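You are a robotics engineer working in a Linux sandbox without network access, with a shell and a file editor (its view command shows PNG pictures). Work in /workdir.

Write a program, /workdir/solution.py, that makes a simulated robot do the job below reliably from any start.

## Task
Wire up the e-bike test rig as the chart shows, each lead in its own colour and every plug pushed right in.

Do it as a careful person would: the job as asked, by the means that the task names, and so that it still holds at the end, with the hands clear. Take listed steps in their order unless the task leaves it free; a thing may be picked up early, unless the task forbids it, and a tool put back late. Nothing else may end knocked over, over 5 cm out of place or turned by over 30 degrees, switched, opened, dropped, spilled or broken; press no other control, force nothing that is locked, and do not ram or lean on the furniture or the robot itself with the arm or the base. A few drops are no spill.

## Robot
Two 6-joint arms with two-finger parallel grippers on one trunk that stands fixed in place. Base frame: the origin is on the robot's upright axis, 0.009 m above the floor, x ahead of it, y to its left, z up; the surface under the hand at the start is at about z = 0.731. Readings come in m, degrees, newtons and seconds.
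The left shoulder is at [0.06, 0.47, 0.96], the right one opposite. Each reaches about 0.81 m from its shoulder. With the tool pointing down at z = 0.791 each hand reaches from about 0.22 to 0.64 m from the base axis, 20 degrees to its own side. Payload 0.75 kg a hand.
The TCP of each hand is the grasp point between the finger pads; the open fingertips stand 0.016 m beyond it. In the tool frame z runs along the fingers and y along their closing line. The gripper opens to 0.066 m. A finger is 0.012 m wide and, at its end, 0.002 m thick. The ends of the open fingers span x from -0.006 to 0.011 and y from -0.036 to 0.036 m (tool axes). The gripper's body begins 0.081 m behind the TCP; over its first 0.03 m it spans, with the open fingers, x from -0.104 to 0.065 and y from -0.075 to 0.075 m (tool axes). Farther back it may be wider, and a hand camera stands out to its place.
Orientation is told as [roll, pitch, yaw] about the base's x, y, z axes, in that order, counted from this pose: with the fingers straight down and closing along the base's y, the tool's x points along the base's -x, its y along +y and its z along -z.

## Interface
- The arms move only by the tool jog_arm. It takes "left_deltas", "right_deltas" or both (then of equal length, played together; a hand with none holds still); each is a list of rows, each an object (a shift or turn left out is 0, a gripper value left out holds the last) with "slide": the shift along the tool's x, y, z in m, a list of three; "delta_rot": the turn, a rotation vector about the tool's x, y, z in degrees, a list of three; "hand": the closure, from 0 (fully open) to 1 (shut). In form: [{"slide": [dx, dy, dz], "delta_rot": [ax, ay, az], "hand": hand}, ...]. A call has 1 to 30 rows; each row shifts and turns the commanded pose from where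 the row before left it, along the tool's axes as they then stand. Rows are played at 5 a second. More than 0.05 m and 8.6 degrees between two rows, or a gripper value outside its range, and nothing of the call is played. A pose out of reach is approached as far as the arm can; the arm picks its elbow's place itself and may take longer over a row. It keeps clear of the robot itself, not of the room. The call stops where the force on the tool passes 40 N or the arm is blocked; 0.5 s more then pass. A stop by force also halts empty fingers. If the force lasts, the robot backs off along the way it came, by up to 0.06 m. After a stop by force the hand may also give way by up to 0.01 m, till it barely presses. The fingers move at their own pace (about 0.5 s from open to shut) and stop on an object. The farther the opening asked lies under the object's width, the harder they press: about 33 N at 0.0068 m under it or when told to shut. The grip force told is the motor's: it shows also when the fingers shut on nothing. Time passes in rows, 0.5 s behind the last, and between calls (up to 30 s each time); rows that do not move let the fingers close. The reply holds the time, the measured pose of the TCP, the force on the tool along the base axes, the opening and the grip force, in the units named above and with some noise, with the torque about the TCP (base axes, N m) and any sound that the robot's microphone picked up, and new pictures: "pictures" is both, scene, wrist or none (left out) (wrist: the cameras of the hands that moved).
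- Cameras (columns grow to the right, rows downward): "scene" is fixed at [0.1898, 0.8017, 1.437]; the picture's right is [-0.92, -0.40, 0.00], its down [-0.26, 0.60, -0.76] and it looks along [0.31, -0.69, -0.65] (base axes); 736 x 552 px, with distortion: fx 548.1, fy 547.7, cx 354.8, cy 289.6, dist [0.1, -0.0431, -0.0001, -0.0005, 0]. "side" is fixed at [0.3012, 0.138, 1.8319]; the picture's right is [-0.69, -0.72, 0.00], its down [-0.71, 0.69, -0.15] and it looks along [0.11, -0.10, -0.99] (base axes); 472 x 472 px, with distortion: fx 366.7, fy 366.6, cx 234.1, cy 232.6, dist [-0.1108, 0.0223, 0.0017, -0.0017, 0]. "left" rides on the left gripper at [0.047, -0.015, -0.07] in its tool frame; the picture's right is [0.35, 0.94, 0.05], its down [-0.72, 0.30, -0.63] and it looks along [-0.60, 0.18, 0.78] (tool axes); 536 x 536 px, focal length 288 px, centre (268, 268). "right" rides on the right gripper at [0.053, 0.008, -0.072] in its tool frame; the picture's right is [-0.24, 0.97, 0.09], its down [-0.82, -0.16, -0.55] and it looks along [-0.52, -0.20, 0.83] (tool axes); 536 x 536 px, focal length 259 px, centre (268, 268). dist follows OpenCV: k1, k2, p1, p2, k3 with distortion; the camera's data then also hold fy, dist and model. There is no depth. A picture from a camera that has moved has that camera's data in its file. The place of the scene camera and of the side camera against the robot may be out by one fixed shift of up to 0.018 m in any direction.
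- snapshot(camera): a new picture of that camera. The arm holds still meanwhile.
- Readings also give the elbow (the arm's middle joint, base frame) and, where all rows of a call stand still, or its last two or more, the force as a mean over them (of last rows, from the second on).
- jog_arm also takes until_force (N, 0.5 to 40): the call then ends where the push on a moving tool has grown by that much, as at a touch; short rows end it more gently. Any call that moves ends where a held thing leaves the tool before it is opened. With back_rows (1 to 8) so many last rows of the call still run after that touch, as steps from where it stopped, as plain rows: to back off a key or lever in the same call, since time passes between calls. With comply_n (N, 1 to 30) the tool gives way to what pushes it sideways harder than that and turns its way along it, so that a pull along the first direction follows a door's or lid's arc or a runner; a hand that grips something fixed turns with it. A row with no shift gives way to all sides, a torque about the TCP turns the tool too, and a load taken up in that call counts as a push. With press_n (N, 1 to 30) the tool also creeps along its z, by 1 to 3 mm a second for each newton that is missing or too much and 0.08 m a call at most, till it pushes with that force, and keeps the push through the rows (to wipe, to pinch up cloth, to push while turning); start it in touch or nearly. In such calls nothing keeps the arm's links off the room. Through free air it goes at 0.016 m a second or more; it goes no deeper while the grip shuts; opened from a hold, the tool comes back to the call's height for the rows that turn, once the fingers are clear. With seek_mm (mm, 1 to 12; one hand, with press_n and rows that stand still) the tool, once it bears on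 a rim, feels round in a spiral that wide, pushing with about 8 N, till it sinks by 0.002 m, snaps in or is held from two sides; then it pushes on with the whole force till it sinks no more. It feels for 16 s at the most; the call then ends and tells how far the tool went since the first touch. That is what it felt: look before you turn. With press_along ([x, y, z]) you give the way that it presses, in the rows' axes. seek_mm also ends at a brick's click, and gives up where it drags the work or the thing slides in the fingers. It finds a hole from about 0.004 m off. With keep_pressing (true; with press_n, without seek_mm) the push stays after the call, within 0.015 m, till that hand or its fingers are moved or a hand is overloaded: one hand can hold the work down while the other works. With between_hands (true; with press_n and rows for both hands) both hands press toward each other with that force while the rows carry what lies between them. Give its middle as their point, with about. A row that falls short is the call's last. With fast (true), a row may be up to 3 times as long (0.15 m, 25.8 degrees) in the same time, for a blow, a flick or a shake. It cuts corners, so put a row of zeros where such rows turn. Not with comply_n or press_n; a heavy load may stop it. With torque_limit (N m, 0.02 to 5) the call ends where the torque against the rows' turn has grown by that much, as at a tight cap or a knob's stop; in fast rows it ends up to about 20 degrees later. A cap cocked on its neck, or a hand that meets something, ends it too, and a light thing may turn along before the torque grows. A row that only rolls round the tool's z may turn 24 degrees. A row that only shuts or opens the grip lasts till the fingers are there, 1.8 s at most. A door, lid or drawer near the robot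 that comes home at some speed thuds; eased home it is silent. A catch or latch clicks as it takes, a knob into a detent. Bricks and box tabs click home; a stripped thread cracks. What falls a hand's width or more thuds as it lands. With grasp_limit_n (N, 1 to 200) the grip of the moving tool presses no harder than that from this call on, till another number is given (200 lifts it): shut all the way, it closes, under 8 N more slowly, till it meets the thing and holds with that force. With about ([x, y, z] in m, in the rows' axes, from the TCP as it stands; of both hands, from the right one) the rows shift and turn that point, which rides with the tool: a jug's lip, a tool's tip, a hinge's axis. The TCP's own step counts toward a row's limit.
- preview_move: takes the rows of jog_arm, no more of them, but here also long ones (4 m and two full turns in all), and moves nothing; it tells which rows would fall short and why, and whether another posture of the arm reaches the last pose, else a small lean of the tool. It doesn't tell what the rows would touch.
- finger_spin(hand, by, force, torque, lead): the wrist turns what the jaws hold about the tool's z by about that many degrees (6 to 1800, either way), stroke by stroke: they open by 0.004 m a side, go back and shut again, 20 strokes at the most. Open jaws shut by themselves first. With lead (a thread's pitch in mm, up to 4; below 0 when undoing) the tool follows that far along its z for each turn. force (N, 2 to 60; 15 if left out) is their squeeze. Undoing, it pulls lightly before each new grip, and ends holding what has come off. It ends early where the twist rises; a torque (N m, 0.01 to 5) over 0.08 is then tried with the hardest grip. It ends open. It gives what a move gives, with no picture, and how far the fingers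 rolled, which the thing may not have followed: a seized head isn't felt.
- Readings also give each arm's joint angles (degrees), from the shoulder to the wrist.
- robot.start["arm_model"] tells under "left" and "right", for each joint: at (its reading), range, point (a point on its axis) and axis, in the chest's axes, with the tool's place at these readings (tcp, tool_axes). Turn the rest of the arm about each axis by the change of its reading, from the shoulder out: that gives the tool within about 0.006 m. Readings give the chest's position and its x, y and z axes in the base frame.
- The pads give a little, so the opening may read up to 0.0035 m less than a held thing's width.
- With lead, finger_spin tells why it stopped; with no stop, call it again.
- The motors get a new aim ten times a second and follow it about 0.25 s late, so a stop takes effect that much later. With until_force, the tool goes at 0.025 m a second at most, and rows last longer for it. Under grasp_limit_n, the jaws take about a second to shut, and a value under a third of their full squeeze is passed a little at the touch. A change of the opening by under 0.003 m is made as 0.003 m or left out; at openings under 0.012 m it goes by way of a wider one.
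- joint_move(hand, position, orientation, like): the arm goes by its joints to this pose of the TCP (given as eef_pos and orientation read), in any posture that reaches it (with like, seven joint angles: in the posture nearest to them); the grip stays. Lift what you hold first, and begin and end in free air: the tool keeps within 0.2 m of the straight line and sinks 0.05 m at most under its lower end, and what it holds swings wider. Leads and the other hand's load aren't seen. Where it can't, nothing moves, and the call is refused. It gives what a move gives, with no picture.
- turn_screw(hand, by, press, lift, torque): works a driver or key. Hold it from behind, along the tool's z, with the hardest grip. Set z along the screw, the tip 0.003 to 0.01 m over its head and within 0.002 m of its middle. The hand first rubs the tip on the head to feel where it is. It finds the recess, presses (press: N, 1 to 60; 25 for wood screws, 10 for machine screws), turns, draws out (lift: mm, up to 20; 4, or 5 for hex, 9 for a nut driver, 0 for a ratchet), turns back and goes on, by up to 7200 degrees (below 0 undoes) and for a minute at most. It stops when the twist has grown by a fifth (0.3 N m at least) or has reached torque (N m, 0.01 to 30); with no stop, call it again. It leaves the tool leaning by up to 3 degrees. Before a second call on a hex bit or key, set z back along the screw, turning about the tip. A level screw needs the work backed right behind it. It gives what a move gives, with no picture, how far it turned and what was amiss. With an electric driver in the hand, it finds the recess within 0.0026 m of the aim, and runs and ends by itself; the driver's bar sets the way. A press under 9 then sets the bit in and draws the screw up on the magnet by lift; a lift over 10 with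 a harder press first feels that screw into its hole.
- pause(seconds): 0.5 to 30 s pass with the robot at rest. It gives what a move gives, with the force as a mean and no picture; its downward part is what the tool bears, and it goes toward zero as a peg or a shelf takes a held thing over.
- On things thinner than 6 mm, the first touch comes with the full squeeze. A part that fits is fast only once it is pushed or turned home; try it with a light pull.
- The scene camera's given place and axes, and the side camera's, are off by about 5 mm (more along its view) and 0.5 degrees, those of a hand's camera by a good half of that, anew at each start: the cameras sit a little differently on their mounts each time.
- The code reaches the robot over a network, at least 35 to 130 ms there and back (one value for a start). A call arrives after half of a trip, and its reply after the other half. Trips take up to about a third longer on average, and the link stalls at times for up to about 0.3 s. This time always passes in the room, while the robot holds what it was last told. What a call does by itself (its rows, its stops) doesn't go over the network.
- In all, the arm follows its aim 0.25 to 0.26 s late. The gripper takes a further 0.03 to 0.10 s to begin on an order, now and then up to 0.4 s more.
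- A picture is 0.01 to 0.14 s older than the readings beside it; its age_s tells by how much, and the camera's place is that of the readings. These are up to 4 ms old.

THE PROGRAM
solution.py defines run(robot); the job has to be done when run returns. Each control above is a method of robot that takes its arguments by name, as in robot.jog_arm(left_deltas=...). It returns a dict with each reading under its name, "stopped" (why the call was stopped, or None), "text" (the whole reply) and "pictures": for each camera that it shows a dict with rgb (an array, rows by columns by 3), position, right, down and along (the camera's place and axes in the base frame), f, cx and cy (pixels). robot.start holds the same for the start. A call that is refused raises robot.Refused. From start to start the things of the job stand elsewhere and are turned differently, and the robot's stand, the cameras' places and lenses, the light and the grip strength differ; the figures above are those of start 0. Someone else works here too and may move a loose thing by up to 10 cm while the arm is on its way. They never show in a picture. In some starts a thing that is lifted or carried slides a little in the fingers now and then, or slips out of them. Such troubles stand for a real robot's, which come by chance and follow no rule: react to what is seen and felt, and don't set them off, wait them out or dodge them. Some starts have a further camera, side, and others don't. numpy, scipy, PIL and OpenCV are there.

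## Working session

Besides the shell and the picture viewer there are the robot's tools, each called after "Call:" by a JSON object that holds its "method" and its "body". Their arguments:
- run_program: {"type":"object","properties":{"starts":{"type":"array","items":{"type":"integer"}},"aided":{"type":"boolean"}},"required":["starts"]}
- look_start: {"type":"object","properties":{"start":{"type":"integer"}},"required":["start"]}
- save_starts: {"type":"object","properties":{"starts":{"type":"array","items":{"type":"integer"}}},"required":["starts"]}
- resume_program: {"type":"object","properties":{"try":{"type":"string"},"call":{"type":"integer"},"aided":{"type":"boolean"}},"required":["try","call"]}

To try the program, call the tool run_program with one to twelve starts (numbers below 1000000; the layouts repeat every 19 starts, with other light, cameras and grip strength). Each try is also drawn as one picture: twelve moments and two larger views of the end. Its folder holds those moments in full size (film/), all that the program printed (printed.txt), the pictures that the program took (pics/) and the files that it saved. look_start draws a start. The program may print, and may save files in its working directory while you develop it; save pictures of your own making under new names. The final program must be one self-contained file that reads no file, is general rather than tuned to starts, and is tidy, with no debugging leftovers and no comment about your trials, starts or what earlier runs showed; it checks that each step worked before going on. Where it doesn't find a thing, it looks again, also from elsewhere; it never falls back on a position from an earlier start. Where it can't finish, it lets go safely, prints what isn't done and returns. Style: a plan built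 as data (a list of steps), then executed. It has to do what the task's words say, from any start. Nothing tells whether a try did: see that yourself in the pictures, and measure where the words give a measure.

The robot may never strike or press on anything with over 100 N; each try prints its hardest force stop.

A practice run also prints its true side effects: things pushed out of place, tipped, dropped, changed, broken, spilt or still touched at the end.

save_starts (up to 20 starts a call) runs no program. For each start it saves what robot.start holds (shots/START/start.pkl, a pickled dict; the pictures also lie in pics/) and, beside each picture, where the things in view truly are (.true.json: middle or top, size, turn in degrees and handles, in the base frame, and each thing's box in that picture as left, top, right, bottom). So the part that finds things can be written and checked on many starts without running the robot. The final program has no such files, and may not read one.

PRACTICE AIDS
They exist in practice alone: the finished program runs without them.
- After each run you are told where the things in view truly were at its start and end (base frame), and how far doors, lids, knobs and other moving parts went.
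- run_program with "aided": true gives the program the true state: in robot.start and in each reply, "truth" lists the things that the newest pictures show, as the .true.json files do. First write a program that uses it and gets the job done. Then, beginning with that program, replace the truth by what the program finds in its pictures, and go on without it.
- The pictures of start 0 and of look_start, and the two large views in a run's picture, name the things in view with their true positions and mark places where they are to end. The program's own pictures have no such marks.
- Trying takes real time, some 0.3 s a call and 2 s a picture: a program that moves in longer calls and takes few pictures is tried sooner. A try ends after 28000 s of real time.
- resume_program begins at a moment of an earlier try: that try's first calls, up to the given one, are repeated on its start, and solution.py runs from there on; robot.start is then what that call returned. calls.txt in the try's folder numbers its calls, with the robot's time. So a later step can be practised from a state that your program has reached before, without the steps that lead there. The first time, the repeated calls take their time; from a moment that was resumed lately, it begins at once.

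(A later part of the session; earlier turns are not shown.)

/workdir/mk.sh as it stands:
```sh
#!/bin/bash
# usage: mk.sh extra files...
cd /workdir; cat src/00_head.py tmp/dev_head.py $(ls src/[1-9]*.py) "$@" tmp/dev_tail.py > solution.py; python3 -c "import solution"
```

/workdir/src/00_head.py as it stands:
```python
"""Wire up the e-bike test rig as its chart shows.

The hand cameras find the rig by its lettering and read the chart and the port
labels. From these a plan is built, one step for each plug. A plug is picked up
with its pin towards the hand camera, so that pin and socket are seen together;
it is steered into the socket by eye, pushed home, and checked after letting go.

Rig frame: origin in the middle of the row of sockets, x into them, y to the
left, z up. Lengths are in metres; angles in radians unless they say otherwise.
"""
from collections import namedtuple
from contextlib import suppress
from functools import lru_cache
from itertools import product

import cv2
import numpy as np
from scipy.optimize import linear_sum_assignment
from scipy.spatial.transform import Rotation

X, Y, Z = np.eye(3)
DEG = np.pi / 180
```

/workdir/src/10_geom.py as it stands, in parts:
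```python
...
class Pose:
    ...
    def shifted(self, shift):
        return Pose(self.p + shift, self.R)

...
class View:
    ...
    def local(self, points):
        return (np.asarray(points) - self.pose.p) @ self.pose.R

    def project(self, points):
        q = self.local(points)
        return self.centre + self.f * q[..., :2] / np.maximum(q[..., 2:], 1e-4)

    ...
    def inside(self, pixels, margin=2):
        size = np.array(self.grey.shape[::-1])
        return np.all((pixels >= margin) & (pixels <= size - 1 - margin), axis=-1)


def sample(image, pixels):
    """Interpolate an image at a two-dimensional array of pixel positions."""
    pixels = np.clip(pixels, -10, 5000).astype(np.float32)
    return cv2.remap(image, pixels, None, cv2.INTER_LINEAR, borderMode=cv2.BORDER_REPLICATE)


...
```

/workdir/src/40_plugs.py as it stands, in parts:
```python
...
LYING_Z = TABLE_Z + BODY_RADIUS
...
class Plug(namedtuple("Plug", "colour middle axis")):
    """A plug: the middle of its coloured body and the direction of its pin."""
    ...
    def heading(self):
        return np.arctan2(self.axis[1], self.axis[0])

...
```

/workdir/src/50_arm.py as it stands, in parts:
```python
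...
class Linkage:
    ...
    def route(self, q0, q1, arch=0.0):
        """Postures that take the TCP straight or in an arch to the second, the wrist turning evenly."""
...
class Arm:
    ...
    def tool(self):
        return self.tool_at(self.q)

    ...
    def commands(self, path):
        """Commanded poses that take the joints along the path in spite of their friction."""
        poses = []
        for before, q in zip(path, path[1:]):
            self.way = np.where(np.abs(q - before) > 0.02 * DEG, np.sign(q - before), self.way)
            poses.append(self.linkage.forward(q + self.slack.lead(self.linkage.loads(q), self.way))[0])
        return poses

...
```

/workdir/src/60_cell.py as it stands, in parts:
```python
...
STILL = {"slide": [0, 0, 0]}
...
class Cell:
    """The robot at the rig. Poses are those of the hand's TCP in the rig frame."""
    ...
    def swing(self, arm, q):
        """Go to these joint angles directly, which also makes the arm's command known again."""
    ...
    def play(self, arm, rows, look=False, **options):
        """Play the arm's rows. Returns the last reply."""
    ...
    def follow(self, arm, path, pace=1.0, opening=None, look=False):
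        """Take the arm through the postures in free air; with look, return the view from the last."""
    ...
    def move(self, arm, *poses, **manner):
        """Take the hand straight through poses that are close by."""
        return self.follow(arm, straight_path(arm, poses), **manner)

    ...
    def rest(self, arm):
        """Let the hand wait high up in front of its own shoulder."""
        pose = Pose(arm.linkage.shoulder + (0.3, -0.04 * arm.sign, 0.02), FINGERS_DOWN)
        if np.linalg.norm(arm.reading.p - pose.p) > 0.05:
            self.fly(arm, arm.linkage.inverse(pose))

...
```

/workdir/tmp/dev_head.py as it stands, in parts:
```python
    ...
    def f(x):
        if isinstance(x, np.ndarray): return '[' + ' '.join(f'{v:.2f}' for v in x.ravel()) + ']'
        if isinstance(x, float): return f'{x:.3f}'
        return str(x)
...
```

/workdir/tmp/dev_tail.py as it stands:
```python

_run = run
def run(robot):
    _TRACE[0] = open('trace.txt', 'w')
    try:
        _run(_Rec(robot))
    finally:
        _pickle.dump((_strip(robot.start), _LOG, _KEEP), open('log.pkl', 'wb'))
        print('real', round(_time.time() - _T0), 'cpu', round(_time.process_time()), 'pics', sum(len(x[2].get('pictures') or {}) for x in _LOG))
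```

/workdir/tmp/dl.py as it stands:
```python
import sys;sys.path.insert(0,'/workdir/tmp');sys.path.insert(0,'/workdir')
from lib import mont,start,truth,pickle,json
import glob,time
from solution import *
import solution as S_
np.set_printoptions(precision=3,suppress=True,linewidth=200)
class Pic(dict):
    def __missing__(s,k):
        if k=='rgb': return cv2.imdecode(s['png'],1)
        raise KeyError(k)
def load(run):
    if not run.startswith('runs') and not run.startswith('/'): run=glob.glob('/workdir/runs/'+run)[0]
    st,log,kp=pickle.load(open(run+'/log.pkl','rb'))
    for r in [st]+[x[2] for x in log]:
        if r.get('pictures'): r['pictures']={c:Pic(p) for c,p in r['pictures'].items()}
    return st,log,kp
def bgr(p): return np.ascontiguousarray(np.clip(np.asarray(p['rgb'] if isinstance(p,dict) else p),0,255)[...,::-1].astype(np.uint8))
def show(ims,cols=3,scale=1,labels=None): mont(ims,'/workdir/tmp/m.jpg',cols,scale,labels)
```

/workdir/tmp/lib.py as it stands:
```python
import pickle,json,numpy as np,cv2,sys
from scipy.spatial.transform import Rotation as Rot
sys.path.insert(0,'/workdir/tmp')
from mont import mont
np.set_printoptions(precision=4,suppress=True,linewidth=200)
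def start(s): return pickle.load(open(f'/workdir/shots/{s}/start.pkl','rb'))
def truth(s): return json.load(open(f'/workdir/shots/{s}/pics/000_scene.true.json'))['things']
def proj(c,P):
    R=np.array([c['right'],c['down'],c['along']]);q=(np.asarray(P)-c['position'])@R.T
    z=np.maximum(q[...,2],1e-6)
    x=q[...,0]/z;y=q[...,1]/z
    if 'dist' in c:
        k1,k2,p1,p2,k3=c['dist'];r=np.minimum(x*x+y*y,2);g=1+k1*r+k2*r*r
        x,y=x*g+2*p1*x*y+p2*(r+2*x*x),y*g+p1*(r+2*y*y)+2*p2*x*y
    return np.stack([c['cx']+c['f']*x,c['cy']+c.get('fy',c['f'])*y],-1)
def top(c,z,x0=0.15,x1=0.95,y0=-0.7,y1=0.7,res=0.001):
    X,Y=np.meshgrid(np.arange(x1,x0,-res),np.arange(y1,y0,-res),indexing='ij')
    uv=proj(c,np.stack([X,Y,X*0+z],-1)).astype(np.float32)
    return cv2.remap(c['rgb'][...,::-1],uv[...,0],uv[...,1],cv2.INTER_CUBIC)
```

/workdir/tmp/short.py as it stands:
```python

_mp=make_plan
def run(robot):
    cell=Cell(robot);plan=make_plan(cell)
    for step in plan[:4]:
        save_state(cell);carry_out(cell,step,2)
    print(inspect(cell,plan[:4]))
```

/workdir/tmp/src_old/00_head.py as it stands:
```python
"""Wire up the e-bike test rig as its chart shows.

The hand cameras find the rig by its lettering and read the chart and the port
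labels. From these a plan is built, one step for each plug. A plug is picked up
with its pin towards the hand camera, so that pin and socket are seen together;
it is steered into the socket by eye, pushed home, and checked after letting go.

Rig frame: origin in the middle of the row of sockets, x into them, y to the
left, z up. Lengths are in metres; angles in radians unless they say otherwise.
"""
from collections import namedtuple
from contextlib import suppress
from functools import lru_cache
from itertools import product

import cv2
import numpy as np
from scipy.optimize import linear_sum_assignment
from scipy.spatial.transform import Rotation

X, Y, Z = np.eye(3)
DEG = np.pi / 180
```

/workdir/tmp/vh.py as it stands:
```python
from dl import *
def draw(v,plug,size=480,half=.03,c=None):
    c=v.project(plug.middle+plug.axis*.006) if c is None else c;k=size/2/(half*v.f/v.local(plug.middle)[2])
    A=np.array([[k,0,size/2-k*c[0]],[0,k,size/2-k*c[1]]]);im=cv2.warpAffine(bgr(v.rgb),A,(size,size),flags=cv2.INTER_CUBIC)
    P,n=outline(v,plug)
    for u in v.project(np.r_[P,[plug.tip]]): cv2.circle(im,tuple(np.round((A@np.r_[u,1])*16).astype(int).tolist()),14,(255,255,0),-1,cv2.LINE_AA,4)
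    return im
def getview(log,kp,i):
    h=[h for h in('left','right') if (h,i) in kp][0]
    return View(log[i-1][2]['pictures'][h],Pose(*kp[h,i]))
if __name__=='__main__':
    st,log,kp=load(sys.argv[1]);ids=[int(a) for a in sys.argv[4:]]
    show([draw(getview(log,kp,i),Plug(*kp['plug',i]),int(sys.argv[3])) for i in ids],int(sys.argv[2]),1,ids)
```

```bash
cd /workdir && grep -E "STEP|SETBACK|pick|park|entry|seen|grasp|loose" runs/013_start0/trace.txt | cut -c1-230 | sed 's/Grip([^)]*along/(along/'; echo; grep -E "STEP|SETBACK|pick|park|entry|seen|held" runs/013_start13/trace.txt | cut -c1-200
```

```text
#18 loose red(-195,-344,-30.8,-110) red(-241,-334,-31.7,-111) yellow(-76,-1,-29.3,68) yellow(-125,18,-30.2,89) purple(-157,-394,-28.1,-94) purple(-107,-397,-27.8,-89) orange(-307,148,-27.8,-64)
#20 loose yellow(-76,-1,-29.0,66) yellow(-125,15,-27.3,88) orange(-214,103,-31.1,75) orange(-261,115,-30.3,75) green(-216,304,-30.0,62)
#21 loose green(-258,325,-29.2,62) green(-215,303,-29.7,62) blue(-53,339,-32.8,65) blue(-98,359,-32.8,64)
#21 STEP Step(colour='blue', socket='controller 6', y=np.float64(-0.0998))
#22 loose green(-258,325,-29.2,62) green(-216,303,-30.3,63) blue(-53,338,-32.4,65) blue(-98,358,-31.5,65)
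#22 pick 3.695 left [-53.39 337.79 -32.42] 64.577 [31.00 0.00] True [-19.97 30.51 101.36 37.48 52.54 69.79]
#23 loose blue(-55,338,-29.6,66) blue(-99,357,-28.3,66)
#25 grasp (along=-0.003, opening=0.024) [-0.10 0.61 -2.11 -0.07 -0.17 0.04] [-0.10 -0.60 5.20]
#28 entry 3.284 -14.000 [-50.92 48.07 70.36 23.53 35.20 107.47]
#55 seen blue -0.100 0.903 [10.47 -0.24 -0.43] [-1.14 -1.52]
#55 STEP Step(colour='blue', socket='HORN', y=-0.1848)
#56 loose green(-215,303,-29.4,62) orange(-260,115,-28.0,75) yellow(-76,-3,-29.1,67) blue(-130,202,-30.6,65) orange(-177,80,-28.7,61)
#56 pick 8.987 left [-130.08 202.31 -30.56] 65.106 [25.00 0.00] False [-38.23 28.39 102.48 25.82 59.25 60.40]
#57 loose orange(-177,79,-25.1,64) blue(-130,202,-28.4,66) yellow(-125,16,-25.8,90)
#59 grasp (along=-0.003, opening=0.024) [0.52 0.35 -1.84 -0.02 -0.25 0.04] [-1.90 2.10 1.40]
#62 park 2.904 [-172.00 -112.00 -28.60] 0.000 [-65.15 41.73 77.31 24.88 53.69 100.72]
#67 loose orange(-172,74,-26.9,58) red(-192,-346,-28.0,-110) yellow(-113,14,-27.2,88) blue(-157,-23,-29.5,69) purple(-105,-400,-27.3,-88) purple(-155,-398,-27.7,-94)
#67 pick 4.154 right [-157.00 -23.29 -29.53] 69.254 [31.00 0.00] True [56.12 42.96 76.55 10.97 30.10 159.65]
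#69 loose blue(-158,-22,-27.4,70) orange(-172,76,-26.1,59) orange(-260,115,-27.4,76) yellow(-113,16,-27.5,87) yellow(-65,1,-25.8,81)
#71 grasp (along=-0.003, opening=0.024) [1.58 -2.77 -3.44 -0.25 0.06 -0.21] [-3.20 -5.70 4.80]
#73 SETBACK the right arm cannot get there (it found no way there; nothing moved)
#75 park 4.169 [-76.00 -340.00 -28.60] 60.000 [19.17 19.93 120.84 53.04 22.16 94.32]
#79 STEP Step(colour='blue', socket='HORN', y=-0.1848)
#80 loose red(-193,-344,-31.6,-109) red(-239,-335,-32.3,-112) purple(-156,-396,-31.2,-92) purple(-106,-398,-32.0,-88)
#81 loose red(-239,-335,-31.2,-111) red(-193,-344,-31.9,-109) purple(-107,-398,-31.7,-88) purple(-156,-397,-31.6,-93)
#83 loose orange(-171,73,-26.7,58) red(-192,-347,-28.0,-111) yellow(-113,13,-27.7,88) purple(-155,-398,-27.3,-93) purple(-106,-399,-26.6,-89)
#84 loose orange(-172,75,-28.2,58) yellow(-114,14,-26.4,87) yellow(-66,-1,-27.9,80) green(-213,306,-29.9,62)
#85 loose green(-215,303,-28.5,62) orange(-260,114,-29.1,75) yellow(-114,14,-28.4,87) yellow(-66,-2,-28.4,81)
#87 loose red(-239,-334,-29.8,-111) red(-193,-343,-29.1,-111) purple(-156,-396,-31.2,-93) purple(-105,-400,-32.6,-88)
#88 loose red(-239,-334,-29.5,-111) red(-193,-343,-29.3,-110) purple(-104,-400,-33.6,-88) purple(-155,-397,-33.0,-92)
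#90 loose orange(-172,75,-28.2,58) yellow(-66,-1,-26.6,81) yellow(-114,14,-27.7,87)
#91 loose orange(-173,75,-27.4,58) yellow(-114,14,-27.8,87)
#92 loose green(-215,303,-29.3,62)
#92 SETBACK no loose blue plug was found
#92 STEP Step(colour='yellow', socket='controller 1', y=np.float64(0.0998))
#93 loose orange(-172,75,-29.9,58) orange(-261,115,-30.9,75) yellow(-114,14,-25.8,87) yellow(-66,-1,-26.9,81) green(-216,304,-30.2,63) green(-258,326,-29.7,63)
#93 pick 3.333 left [-113.77 14.17 -25.76] 87.407 [19.00 -9.00] True [-50.85 54.01 50.92 16.18 84.70 37.84]
#94 loose yellow(-68,-1,-23.4,80) yellow(-114,14,-25.9,87)
#96 grasp (along=-0.003, opening=0.024) [0.76 -0.94 -2.67 0.09 -0.10 -0.02] [-3.90 4.90 2.40]
#99 entry 0.503 0.000 [-33.99 33.26 93.42 13.04 39.45 135.31]
#128 seen yellow 0.100 0.889 [10.26 0.39 0.55] [0.54 0.56]
#128 STEP Step(colour='yellow', socket='HEADLAMP', y=0.1848)
#129 loose orange(-171,74,-28.4,58) red(-231,-232,-28.2,-95) red(-180,-240,-26.9,-98)
#130 loose orange(-259,113,-27.2,75) orange(-172,74,-27.7,58) green(-215,303,-30.0,63) red(-181,-241,-27.6,-98) red(-231,-233,-28.6,-95) green(-255,327,-29.0,63)
#131 loose orange(-171,74,-27.6,58) red(-180,-241,-27.9,-98) red(-230,-233,-28.6,-96) blue(-70,-228,-27.3,-32) purple(-110,-269,-27.9,-85) purple(-151,-281,-27.7,-86)
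#132 loose green(-215,303,-29.1,62) orange(-260,115,-28.0,75) red(-232,-230,-27.9,-95)
#134 loose red(-181,-239,-29.4,-98) red(-231,-230,-30.5,-95) purple(-152,-279,-29.2,-85) purple(-111,-266,-29.6,-86) blue(-69,-225,-29.5,-42)
#136 loose orange(-172,76,-29.8,58) yellow(-8,78,-30.5,66)
#136 SETBACK no hand can take the plug where it lies
#136 STEP Step(colour='yellow', socket='HEADLAMP', y=0.1848)
#137 loose orange(-172,75,-27.8,58) orange(-260,114,-27.9,75) green(-216,305,-31.1,62) orange(-86,463,-29.1,-99) yellow(-10,77,-29.1,67)
#137 SETBACK no hand can take the plug where it lies
#138 seen yellow 0.185 0.042 [7.35 0.68 -0.18] [0.14 -0.05]
#139 seen yellow 0.100 0.875 [10.76 0.16 -0.81] [-0.72 -0.75]
#140 seen blue -0.100 0.903 [10.64 -0.17 -0.72] [0.20 -1.54]
#142 seen blue -0.185 0.000 [10.00 0.00 0.00] [0.00 0.00]

#22 STEP Step(colour='blue', socket='controller 6', y=np.float64(-0.0998))
#23 pick 19.274 left [-99.56 332.16 -29.75] 94.923 [-12.00 -20.00] False [-44.02 56.91 43.61 8.23 57.22 41.27]
#28 held 0.471 [5.96 0.73 16.21] [56.03 -0.14 -11.96] tip [-101.95 341.38 24.30] [57.04 0.26] w 11.000
#28 SETBACK the plug does not lie right in the fingers
#30 park 7.937 [-220.00 308.00 -28.60] 30.000 [-48.54 51.72 50.98 -10.00 80.70 104.06]
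#34 STEP Step(colour='blue', socket='controller 6', y=np.float64(-0.0998))
#35 pick 5.414 right [-219.92 320.12 -30.73] 62.875 [31.00 9.00] True [49.12 41.69 76.00 25.55 37.37 154.95]
#41 held 0.894 [2.67 -0.16 11.43] [49.13 0.38 29.49] tip [-222.33 322.70 29.92] [51.19 -0.46] w 11.300
#42 SETBACK the right arm cannot get there (it found no way there; nothing moved)
#44 park 1.421 [-136.00 152.00 -28.60] 60.000 [31.44 31.35 95.12 30.52 30.53 131.10]
#48 STEP Step(colour='blue', socket='HORN', y=-0.1848)
#49 pick 3.326 right [-124.24 164.49 -30.64] 78.949 [31.00 0.00] True [27.41 38.30 82.13 36.01 45.68 109.10]
#54 held 0.957 [3.70 -0.48 10.50] [49.07 1.67 29.53] tip [-126.39 168.00 35.04] [55.74 0.13] w 11.300
#55 held 0.915 [3.83 -0.35 10.53] [49.15 0.50 29.44] tip [-40.77 -185.11 31.10] [1.00 0.09] w 11.000
#55 entry 1.816 14.000 [-4.00 27.06 107.35 46.23 21.57 141.77]
#57 held 0.851 [4.27 -0.30 9.70] [49.25 0.83 29.26] tip [-6.82 -184.72 1.19] [-0.43 -0.25] w 11.000
#86 seen blue -0.185 0.903 [10.04 0.17 -0.28] [0.29 -0.44]
#86 STEP Step(colour='yellow', socket='controller 1', y=np.float64(0.0998))
#87 pick 5.108 right [-167.44 19.33 -29.24] 109.937 [31.00 0.00] True [10.47 35.01 88.04 35.79 67.62 66.29]
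#92 held 0.885 [8.17 -0.27 14.71] [49.11 -0.05 29.52] tip [-169.35 22.87 32.23] [54.10 0.03] w 11.300
#93 SETBACK the right arm cannot get there (it found no way there; nothing moved)
#95 park 1.925 [-100.00 92.00 -28.60] 60.000 [22.10 30.90 96.00 36.12 33.95 118.52]
#99 STEP Step(colour='yellow', socket='controller 1', y=np.float64(0.0998))
#100 pick 3.032 right [-101.41 92.53 -30.28] 67.644 [31.00 0.00] True [20.71 33.17 91.79 37.81 39.74 110.00]
#105 held 0.917 [4.74 -0.33 11.26] [49.05 2.62 29.49] tip [-95.85 96.59 36.05] [51.16 0.19] w 11.300
#106 SETBACK the right arm cannot get there (it found no way there; nothing moved)
#108 park 1.902 [-124.00 152.00 -28.60] 60.000 [29.98 33.26 91.97 31.93 33.05 127.02]
#112 STEP Step(colour='yellow', socket='HEADLAMP', y=0.1848)
#113 pick 7.929 right [-126.95 148.42 -29.01] 75.700 [31.00 0.00] True [26.52 35.55 87.05 36.77 42.75 109.75]
#118 held 0.978 [2.45 -0.17 11.67] [49.10 0.77 29.51] tip [-126.58 152.61 34.00] [55.25 0.42] w 11.300
#119 SETBACK the right arm cannot get there (it found no way there; nothing moved)
#121 park 6.683 [-148.00 176.00 -28.60] 60.000 [34.70 32.11 93.75 27.95 29.97 135.95]
#125 STEP Step(colour='yellow', socket='HEADLAMP', y=0.1848)
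#126 pick 8.158 right [-145.05 170.10 -29.17] 81.419 [31.00 0.00] True [28.72 36.52 85.25 37.09 45.13 106.82]
#131 held 0.936 [4.12 -0.09 12.37] [49.09 1.37 29.52] tip [-143.58 174.72 33.16] [56.53 0.08] w 11.300
#132 SETBACK the right arm cannot get there (it found no way there; nothing moved)
#134 park 6.546 [-112.00 164.00 -28.60] 60.000 [30.72 35.54 87.41 28.98 34.26 131.80]
#140 seen yellow 0.185 0.014 [6.41 -0.09 -0.05] [-0.05 -0.03]
#142 seen yellow 0.100 0.000 [10.00 0.00 0.00] [0.00 0.00]
#143 seen blue -0.100 0.000 [10.00 0.00 0.00] [0.00 0.00]
#144 seen blue -0.185 0.944 [10.23 1.15 -1.46] [0.62 -1.58]
```

View /workdir/runs/013_start0/film.png

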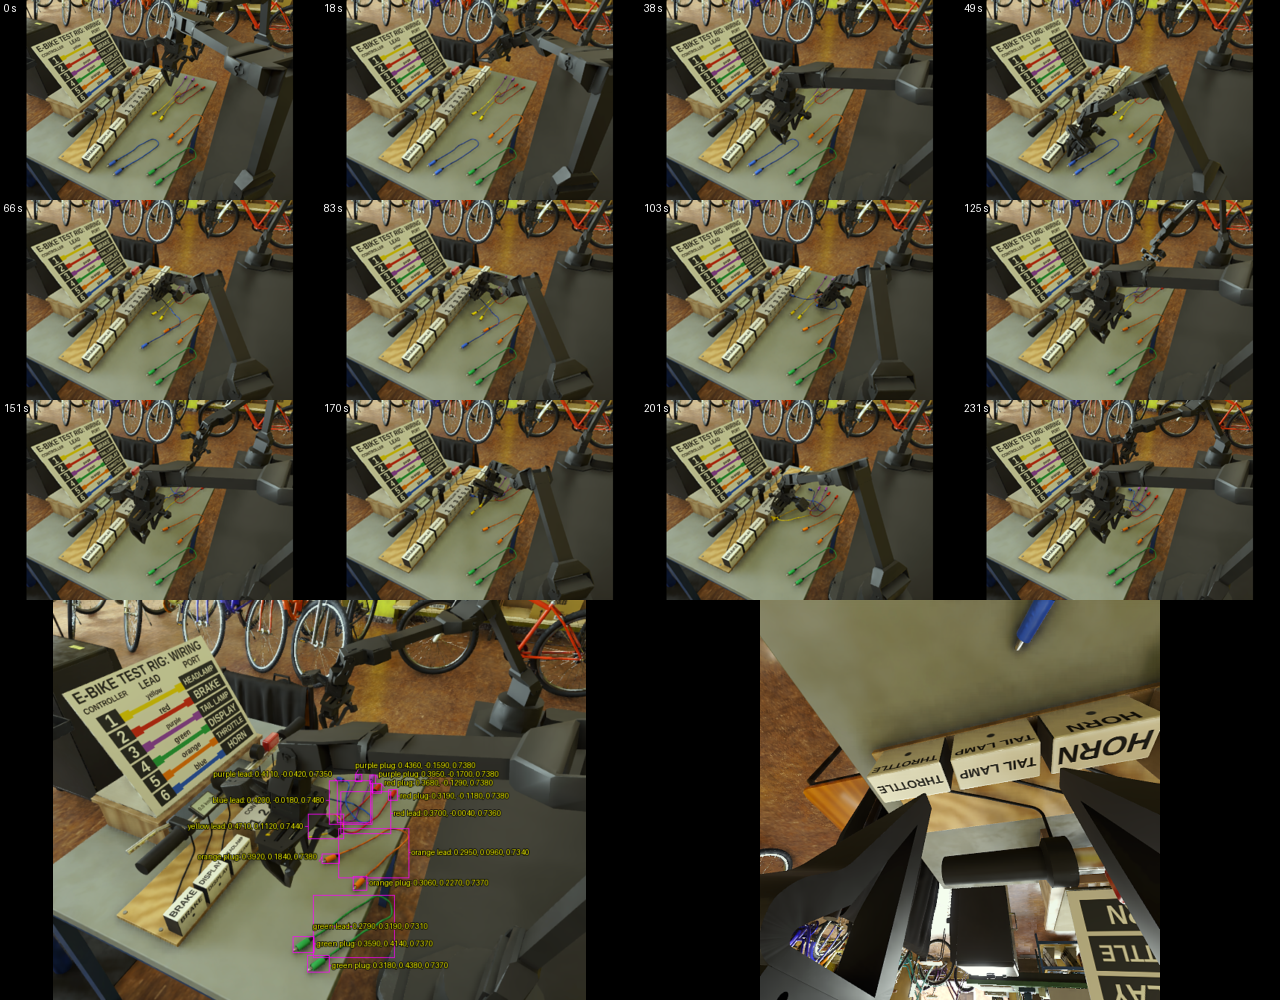

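```bash
cd /workdir
cd tmp && cat > vt.py <<'E'
from vh import *
def topim(log,kp,i,y0=-.45,y1=.45,k=.85):
    v=getview(log,kp,i);n=int((y1-y0)*1000*k);m=int(350*k)
    x,y=np.meshgrid(np.linspace(.04,-.31,m),np.linspace(y1,y0,n),indexing='ij');G=np.dstack([x,y,0*x+LYING_Z]);px=v.project(G)
    im=bgr(sample(v.rgb,px)*v.inside(px)[...,None]*1.25)
    for p in kp.get(('loose',i),[]):
        p=Plug(*p);f=lambda a:(int((y1-a[1])*1000*k),int((.04-a[0])*1000*k))
        cv2.circle(im,f(p.tip+p.axis*.004),2,(255,255,0),-1)
    return im
if __name__=='__main__':
    st,log,kp=load(sys.argv[1]);ids=[int(a) for a in sys.argv[2:]]
    show([topim(log,kp,i) for i in ids],2,1,ids)
E
python3 vt.py '013_start0' 20 56 67 81 93 129 130 131 136 139
```

```text
(no output)
```

View /workdir/tmp/m.jpg

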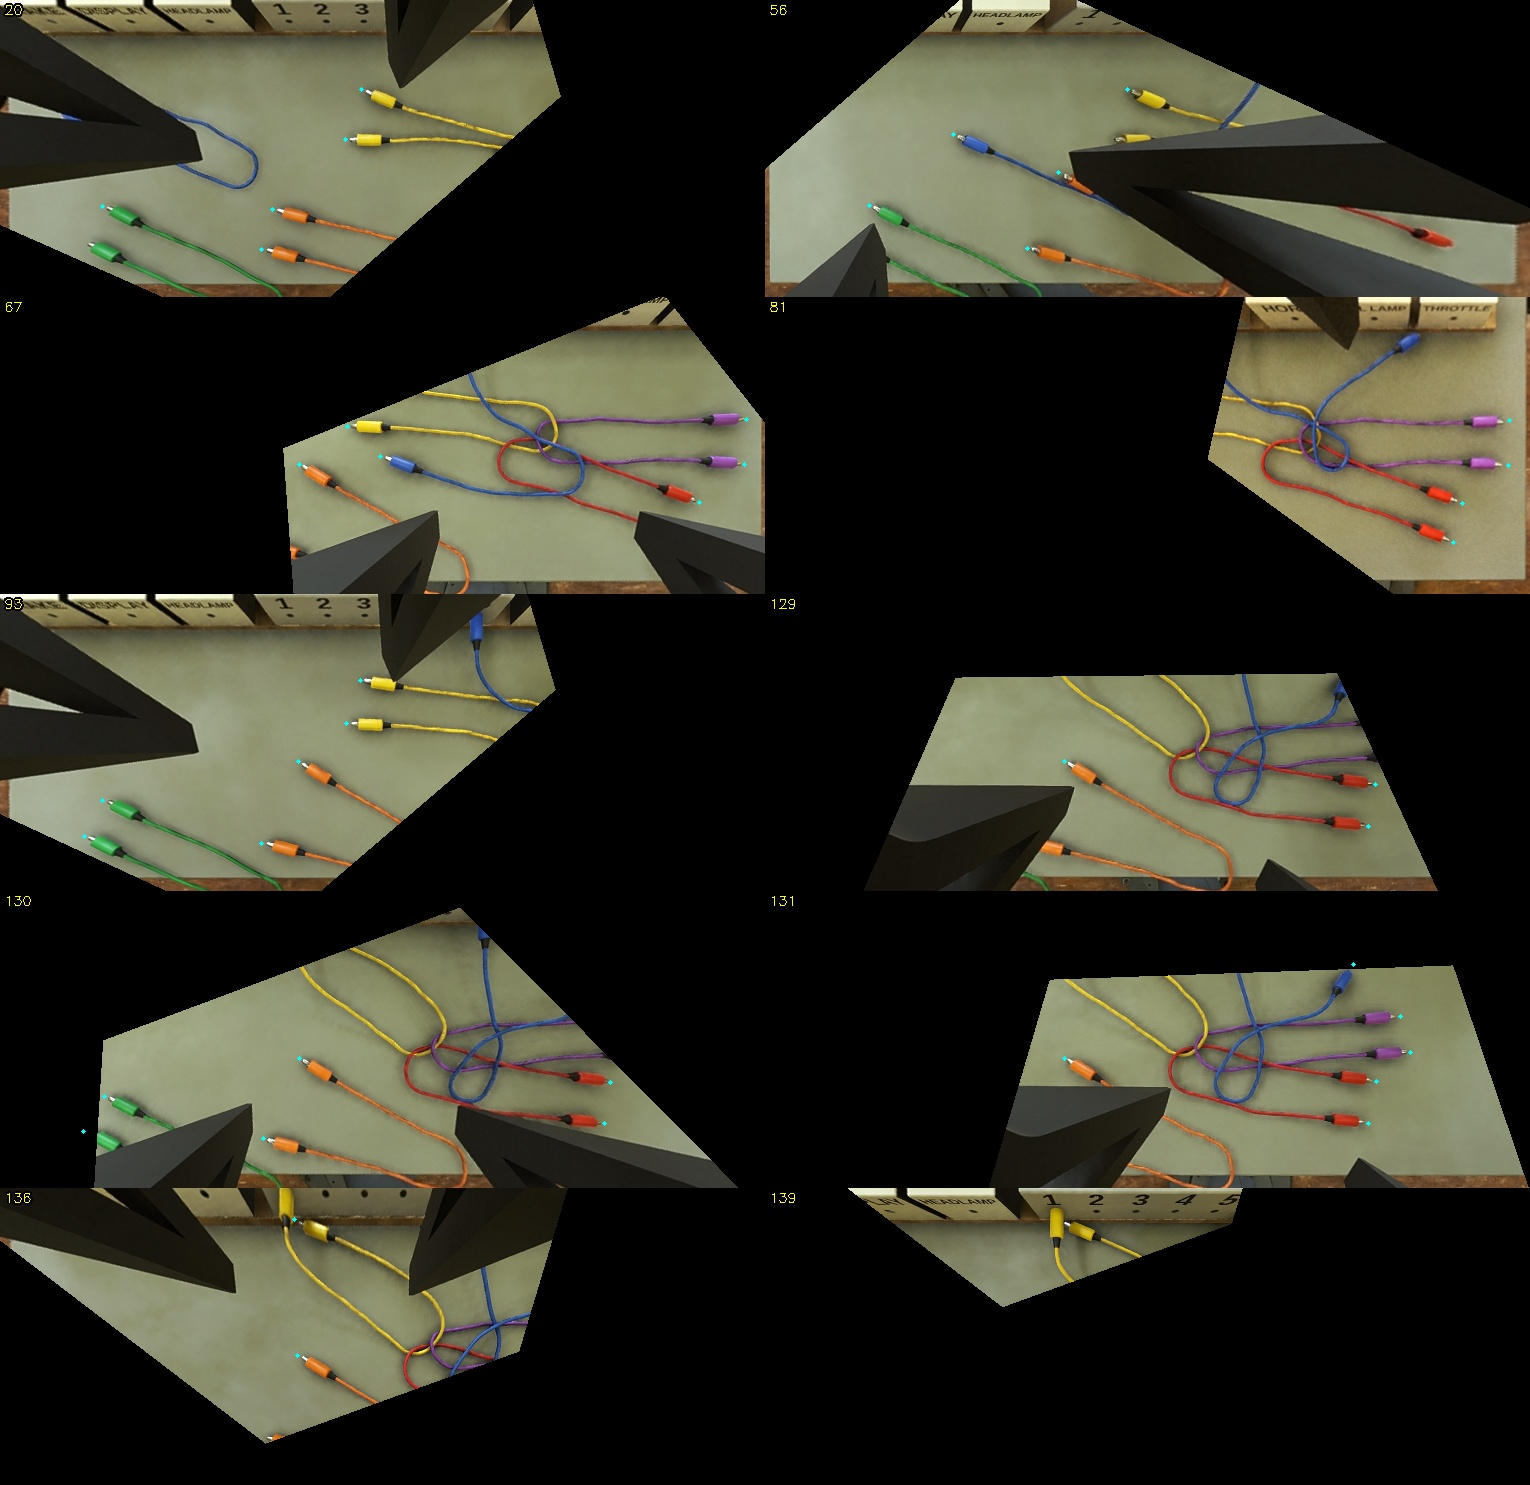

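```bash
cd /workdir
cd tmp && cat > vc.py <<'E'
from vh import *
def crop(log,kp,i,p,half=.05,size=400):
    v=getview(log,kp,i);p=np.array([p[0],p[1],LYING_Z]);c=v.project(p);k=size/2/(half*v.f/v.local(p)[2])
    A=np.array([[k,0,size/2-k*c[0]],[0,k,size/2-k*c[1]]]);return cv2.warpAffine(bgr(v.rgb*1.3),A,(size,size),flags=cv2.INTER_CUBIC)
if __name__=='__main__':
    ims=[];lab=[]
    for a in sys.argv[1:]:
        if ',' not in a: st,log,kp=load(a);continue
        t=[int(x) for x in a.split(',')];ims.append(crop(log,kp,t[0],(t[1]/1e3,t[2]/1e3),(t[3] if len(t)>3 else 50)/1e3));lab.append(a)
    show(ims,4,1,lab)
E
python3 vc.py 013_start0 18,-130,-180 129,-160,-50 136,-150,-50 94,-130,-180 81,-15,-300 80,-15,-300 88,-15,-300 139,-15,80
python3 - <<'E'
from dl import *
st,log,kp=load('013_start0')
for i in (72,73): print(log[i-1][0],log[i-1][1] if log[i-1][0]!='jog_arm' else '',log[i-1][2]['right_joint angles'],log[i-1][2]['right_eef_pos'],log[i-1][2]['time'])
st,log,kp=load('013_start13')
for i in (41,42,92,93,105,106): print(log[i-1][0],np.round(log[i-1][1]['like']) if log[i-1][0]!='jog_arm' else '',log[i-1][2]['right_joint angles'],log[i-1][2]['right_eef_pos'],log[i-1][2]['time'])
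E
```

```text
jog_arm  [56.5, 56.4, 0.0, 65.3, 11.5, 27.3, 159.3] [0.3987, 0.0756, 0.7488] 118.9
jog_arm  [56.2, 45.8, 0.0, 72.8, 10.9, 30.7, 159.4] [0.3908, 0.0582, 0.8131] 121.1
jog_arm  [49.7, 44.9, 0.0, 72.4, 24.9, 38.1, 155.2] [0.4148, 0.0279, 0.8221] 85.9
joint_move [ 36.  31.   0. 103.  68.  16. 117.] [35.8, 31.6, 0.0, 103.0, 66.5, 16.3, 117.7] [0.4695, -0.1113, 0.8224] 87.7
jog_arm  [11.1, 35.8, 0.0, 89.2, 36.7, 65.4, 66.0] [0.4848, -0.2759, 0.83] 156.4
joint_move [ 16.  29.   0. 108.  76.  29.  63.] [16.1, 29.2, 0.0, 108.5, 76.4, 29.9, 63.0] [0.5131, -0.2389, 0.8267] 158.1
jog_arm  [21.9, 35.2, 0.0, 89.7, 37.2, 38.3, 112.9] [0.533, -0.1996, 0.8284] 182.4
joint_move [ 26.  33.   0. 101.  76.  13.  93.] [25.3, 33.1, 0.0, 100.8, 75.9, 13.2, 93.0] [0.5493, -0.1895, 0.8283] 184.1
```

View /workdir/tmp/m.jpg

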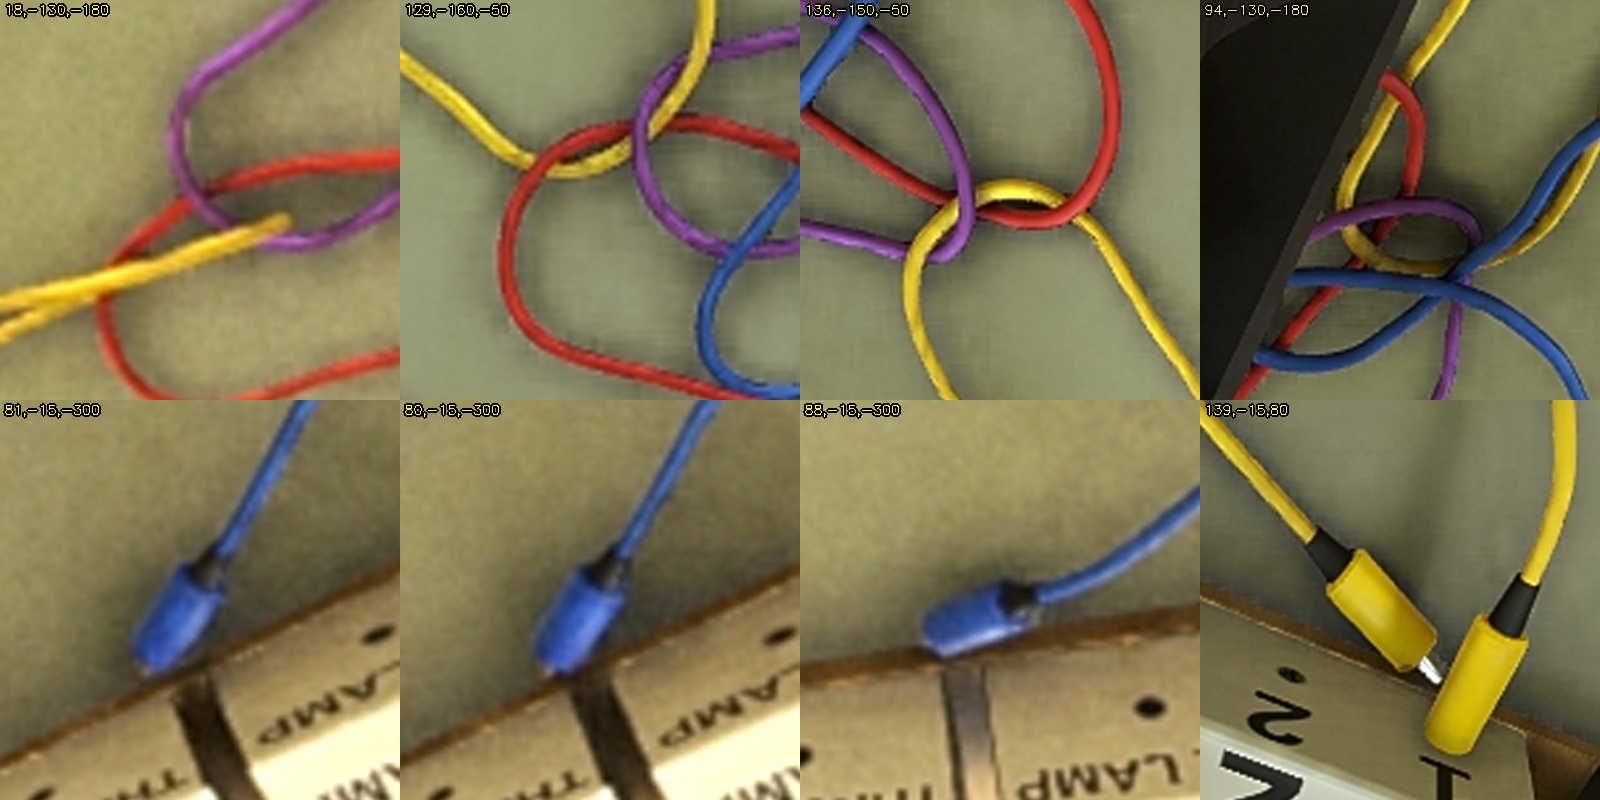

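```bash
cd /workdir && cat > tmp/exp6.py <<'E'

def run(robot):
    cell=Cell(robot);arm=cell.arms[1];cell.rest(cell.arms[0]);L=arm.linkage
    D=lambda *a:np.array(a)*DEG
    def sw(q):
        try: cell.swing(arm,q);print('swing',np.round(q/DEG),'->',np.round(arm.q/DEG))
        except Setback as e: print('swing',np.round(q/DEG),e)
    sw(D(26,15,101,76,13,93));sw(D(26,15,101,110,-8,70));sw(D(26,15,101,145,-30,50));sw(D(26,15,101,76,-30,93))
    for j4,steps in((90,(12,4,-4,-12)),(90,(6,-18)),(40,(12,4,-4,-12)),(140,(12,8,4,0,-4,-8,-12))):
        sw(D(26,15,101,40,35,110))
        try:
            cell.follow(arm,L.route(arm.q,D(26,15,101,j4,15,170-j4)));print(np.round(arm.q/DEG))
            path=np.array([arm.q]+[D(26,15,101,j4,s,170-j4) for s in steps])
            rows=[r for p in arm.commands(path) for r in arm.rows([p],3)]
            r=cell.play(arm,rows+[STILL],fast=len(steps)<3);print(steps,len(rows),np.round(arm.q/DEG),r['time'])
            if arm.q[4]<0:
                cell.follow(arm,L.route(arm.q,D(26,15,101,145,-30,50)));print(np.round(arm.q/DEG))
                cell.move(arm,arm.tool.shifted(.03*X));print(np.round(arm.q/DEG))
                cell.follow(arm,L.route(arm.q,D(26,15,101,40,35,110)));print('direct back',np.round(arm.q/DEG))
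        except Setback as e: print(e,np.round(arm.q/DEG))
E
./mk.sh tmp/exp6.py
```

```text
(no output)
```

Call:
{"method": "run_program", "body": {"starts": [0]}}

```text
start 0: the program ran to its end; ended at 49 s after 30 calls; force stops 0; side effects: none; picture: runs/014_start0/film.png
truly, at the start (base frame, m): yellow lead middle [0.431, -0.004, 0.747]; yellow plug middle [0.436, 0.122, 0.737], turned -4.0 degrees; yellow plug middle [0.484, 0.103, 0.737], turned -26.0 degrees; red lead middle [0.376, -0.114, 0.736]; red plug middle [0.305, -0.22, 0.737], turned 156.0 degrees; red plug middle [0.35, -0.232, 0.737], turned 158.0 degrees; purple lead middle [0.417, -0.165, 0.736]; purple plug middle [0.385, -0.285, 0.737], turned 173.0 degrees; purple plug middle [0.435, -0.29, 0.737], turned -1.0 degrees; green lead middle [0.279, 0.319, 0.731]; green plug middle [0.318, 0.438, 0.737], turned -30.0 degrees; green plug middle [0.359, 0.414, 0.737], turned -30.0 degrees; orange lead middle [0.291, 0.103, 0.734]; orange plug middle [0.306, 0.227, 0.737], turned -18.0 degrees; orange plug middle [0.352, 0.212, 0.737], turned -14.0 degrees; blue lead middle [0.443, 0.342, 0.734]
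truly, at the end (base frame, m): yellow lead middle [0.431, -0.004, 0.747]; yellow plug middle [0.436, 0.122, 0.737], turned -4.0 degrees; yellow plug middle [0.484, 0.103, 0.737], turned -26.0 degrees; red lead middle [0.376, -0.114, 0.736]; red plug middle [0.305, -0.22, 0.737], turned 156.0 degrees; red plug middle [0.35, -0.232, 0.737], turned 158.0 degrees; purple lead middle [0.417, -0.165, 0.736]; purple plug middle [0.385, -0.285, 0.737], turned 173.0 degrees; purple plug middle [0.435, -0.29, 0.737], turned -1.0 degrees; green lead middle [0.279, 0.319, 0.731]; green plug middle [0.318, 0.438, 0.737], turned -30.0 degrees; green plug middle [0.359, 0.414, 0.737], turned -30.0 degrees; orange lead middle [0.291, 0.103, 0.734]; orange plug middle [0.306, 0.227, 0.737], turned -18.0 degrees; orange plug middle [0.352, 0.212, 0.737], turned -14.0 degrees; blue lead middle [0.443, 0.342, 0.734]
swing [ 26.  15. 101.  76.  13.  93.] -> [ 26.  16. 101.  76.  13.  93.]
swing [ 26.  15. 101. 110.  -8.  70.] -> [ 26.  16. 101. 109.  -8.  71.]
swing [ 26.  15. 101. 145. -30.  50.] -> [ 26.  16. 101. 145. -30.  50.]
swing [ 26.  15. 101.  76. -30.  93.] -> [ 26.  16. 101.  76. -30.  93.]
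swing [ 26.  15. 101.  40.  35. 110.] -> [ 26.  16. 101.  40.  35. 109.]
[ 26.  16. 102.  92.  15.  79.]
(12, 4, -4, -12) 4 [ 26.  16. 101.  90. -12.  80.] 14.9
[ 26.  16. 101. 143. -30.  51.]
[ 24.  22.  95. 146. -31.  46.]
direct back [ 26.  15. 101.  39.  35. 110.]
swing [ 26.  15. 101.  40.  35. 110.] -> [ 26.  15. 101.  39.  35. 110.]
[ 26.  15. 101.  88.  15.  81.]
(6, -18) 2 [ 26.  15. 101.  89. -18.  80.] 23.9
[ 26.  15. 101. 144. -30.  50.]
[ 25.  20.  94. 147. -31.  44.]
direct back [ 26.  15. 101.  41.  35. 109.]
swing [ 26.  15. 101.  40.  35. 110.] -> [ 26.  15. 101.  40.  35. 110.]
[ 26.  15. 101.  40.  15. 129.]
(12, 4, -4, -12) 4 [ 26.  15. 102.  40. -12. 130.] 33.2
[ 26.  15. 101. 144. -30.  50.]
[ 24.  20.  93. 148. -31.  44.]
direct back [ 26.  15. 101.  40.  35. 110.]
swing [ 26.  15. 101.  40.  35. 110.] -> [ 26.  15. 101.  40.  35. 110.]
[ 26.  15. 101. 138.  15.  30.]
(12, 8, 4, 0, -4, -8, -12) 7 [ 26.  15. 101. 138. -12.  31.] 43.7
[ 26.  15. 101. 144. -30.  51.]
[ 24.  20.  94. 147. -31.  46.]
direct back [ 26.  15. 101.  40.  35. 110.]
real 31 cpu 1 pics 0
```

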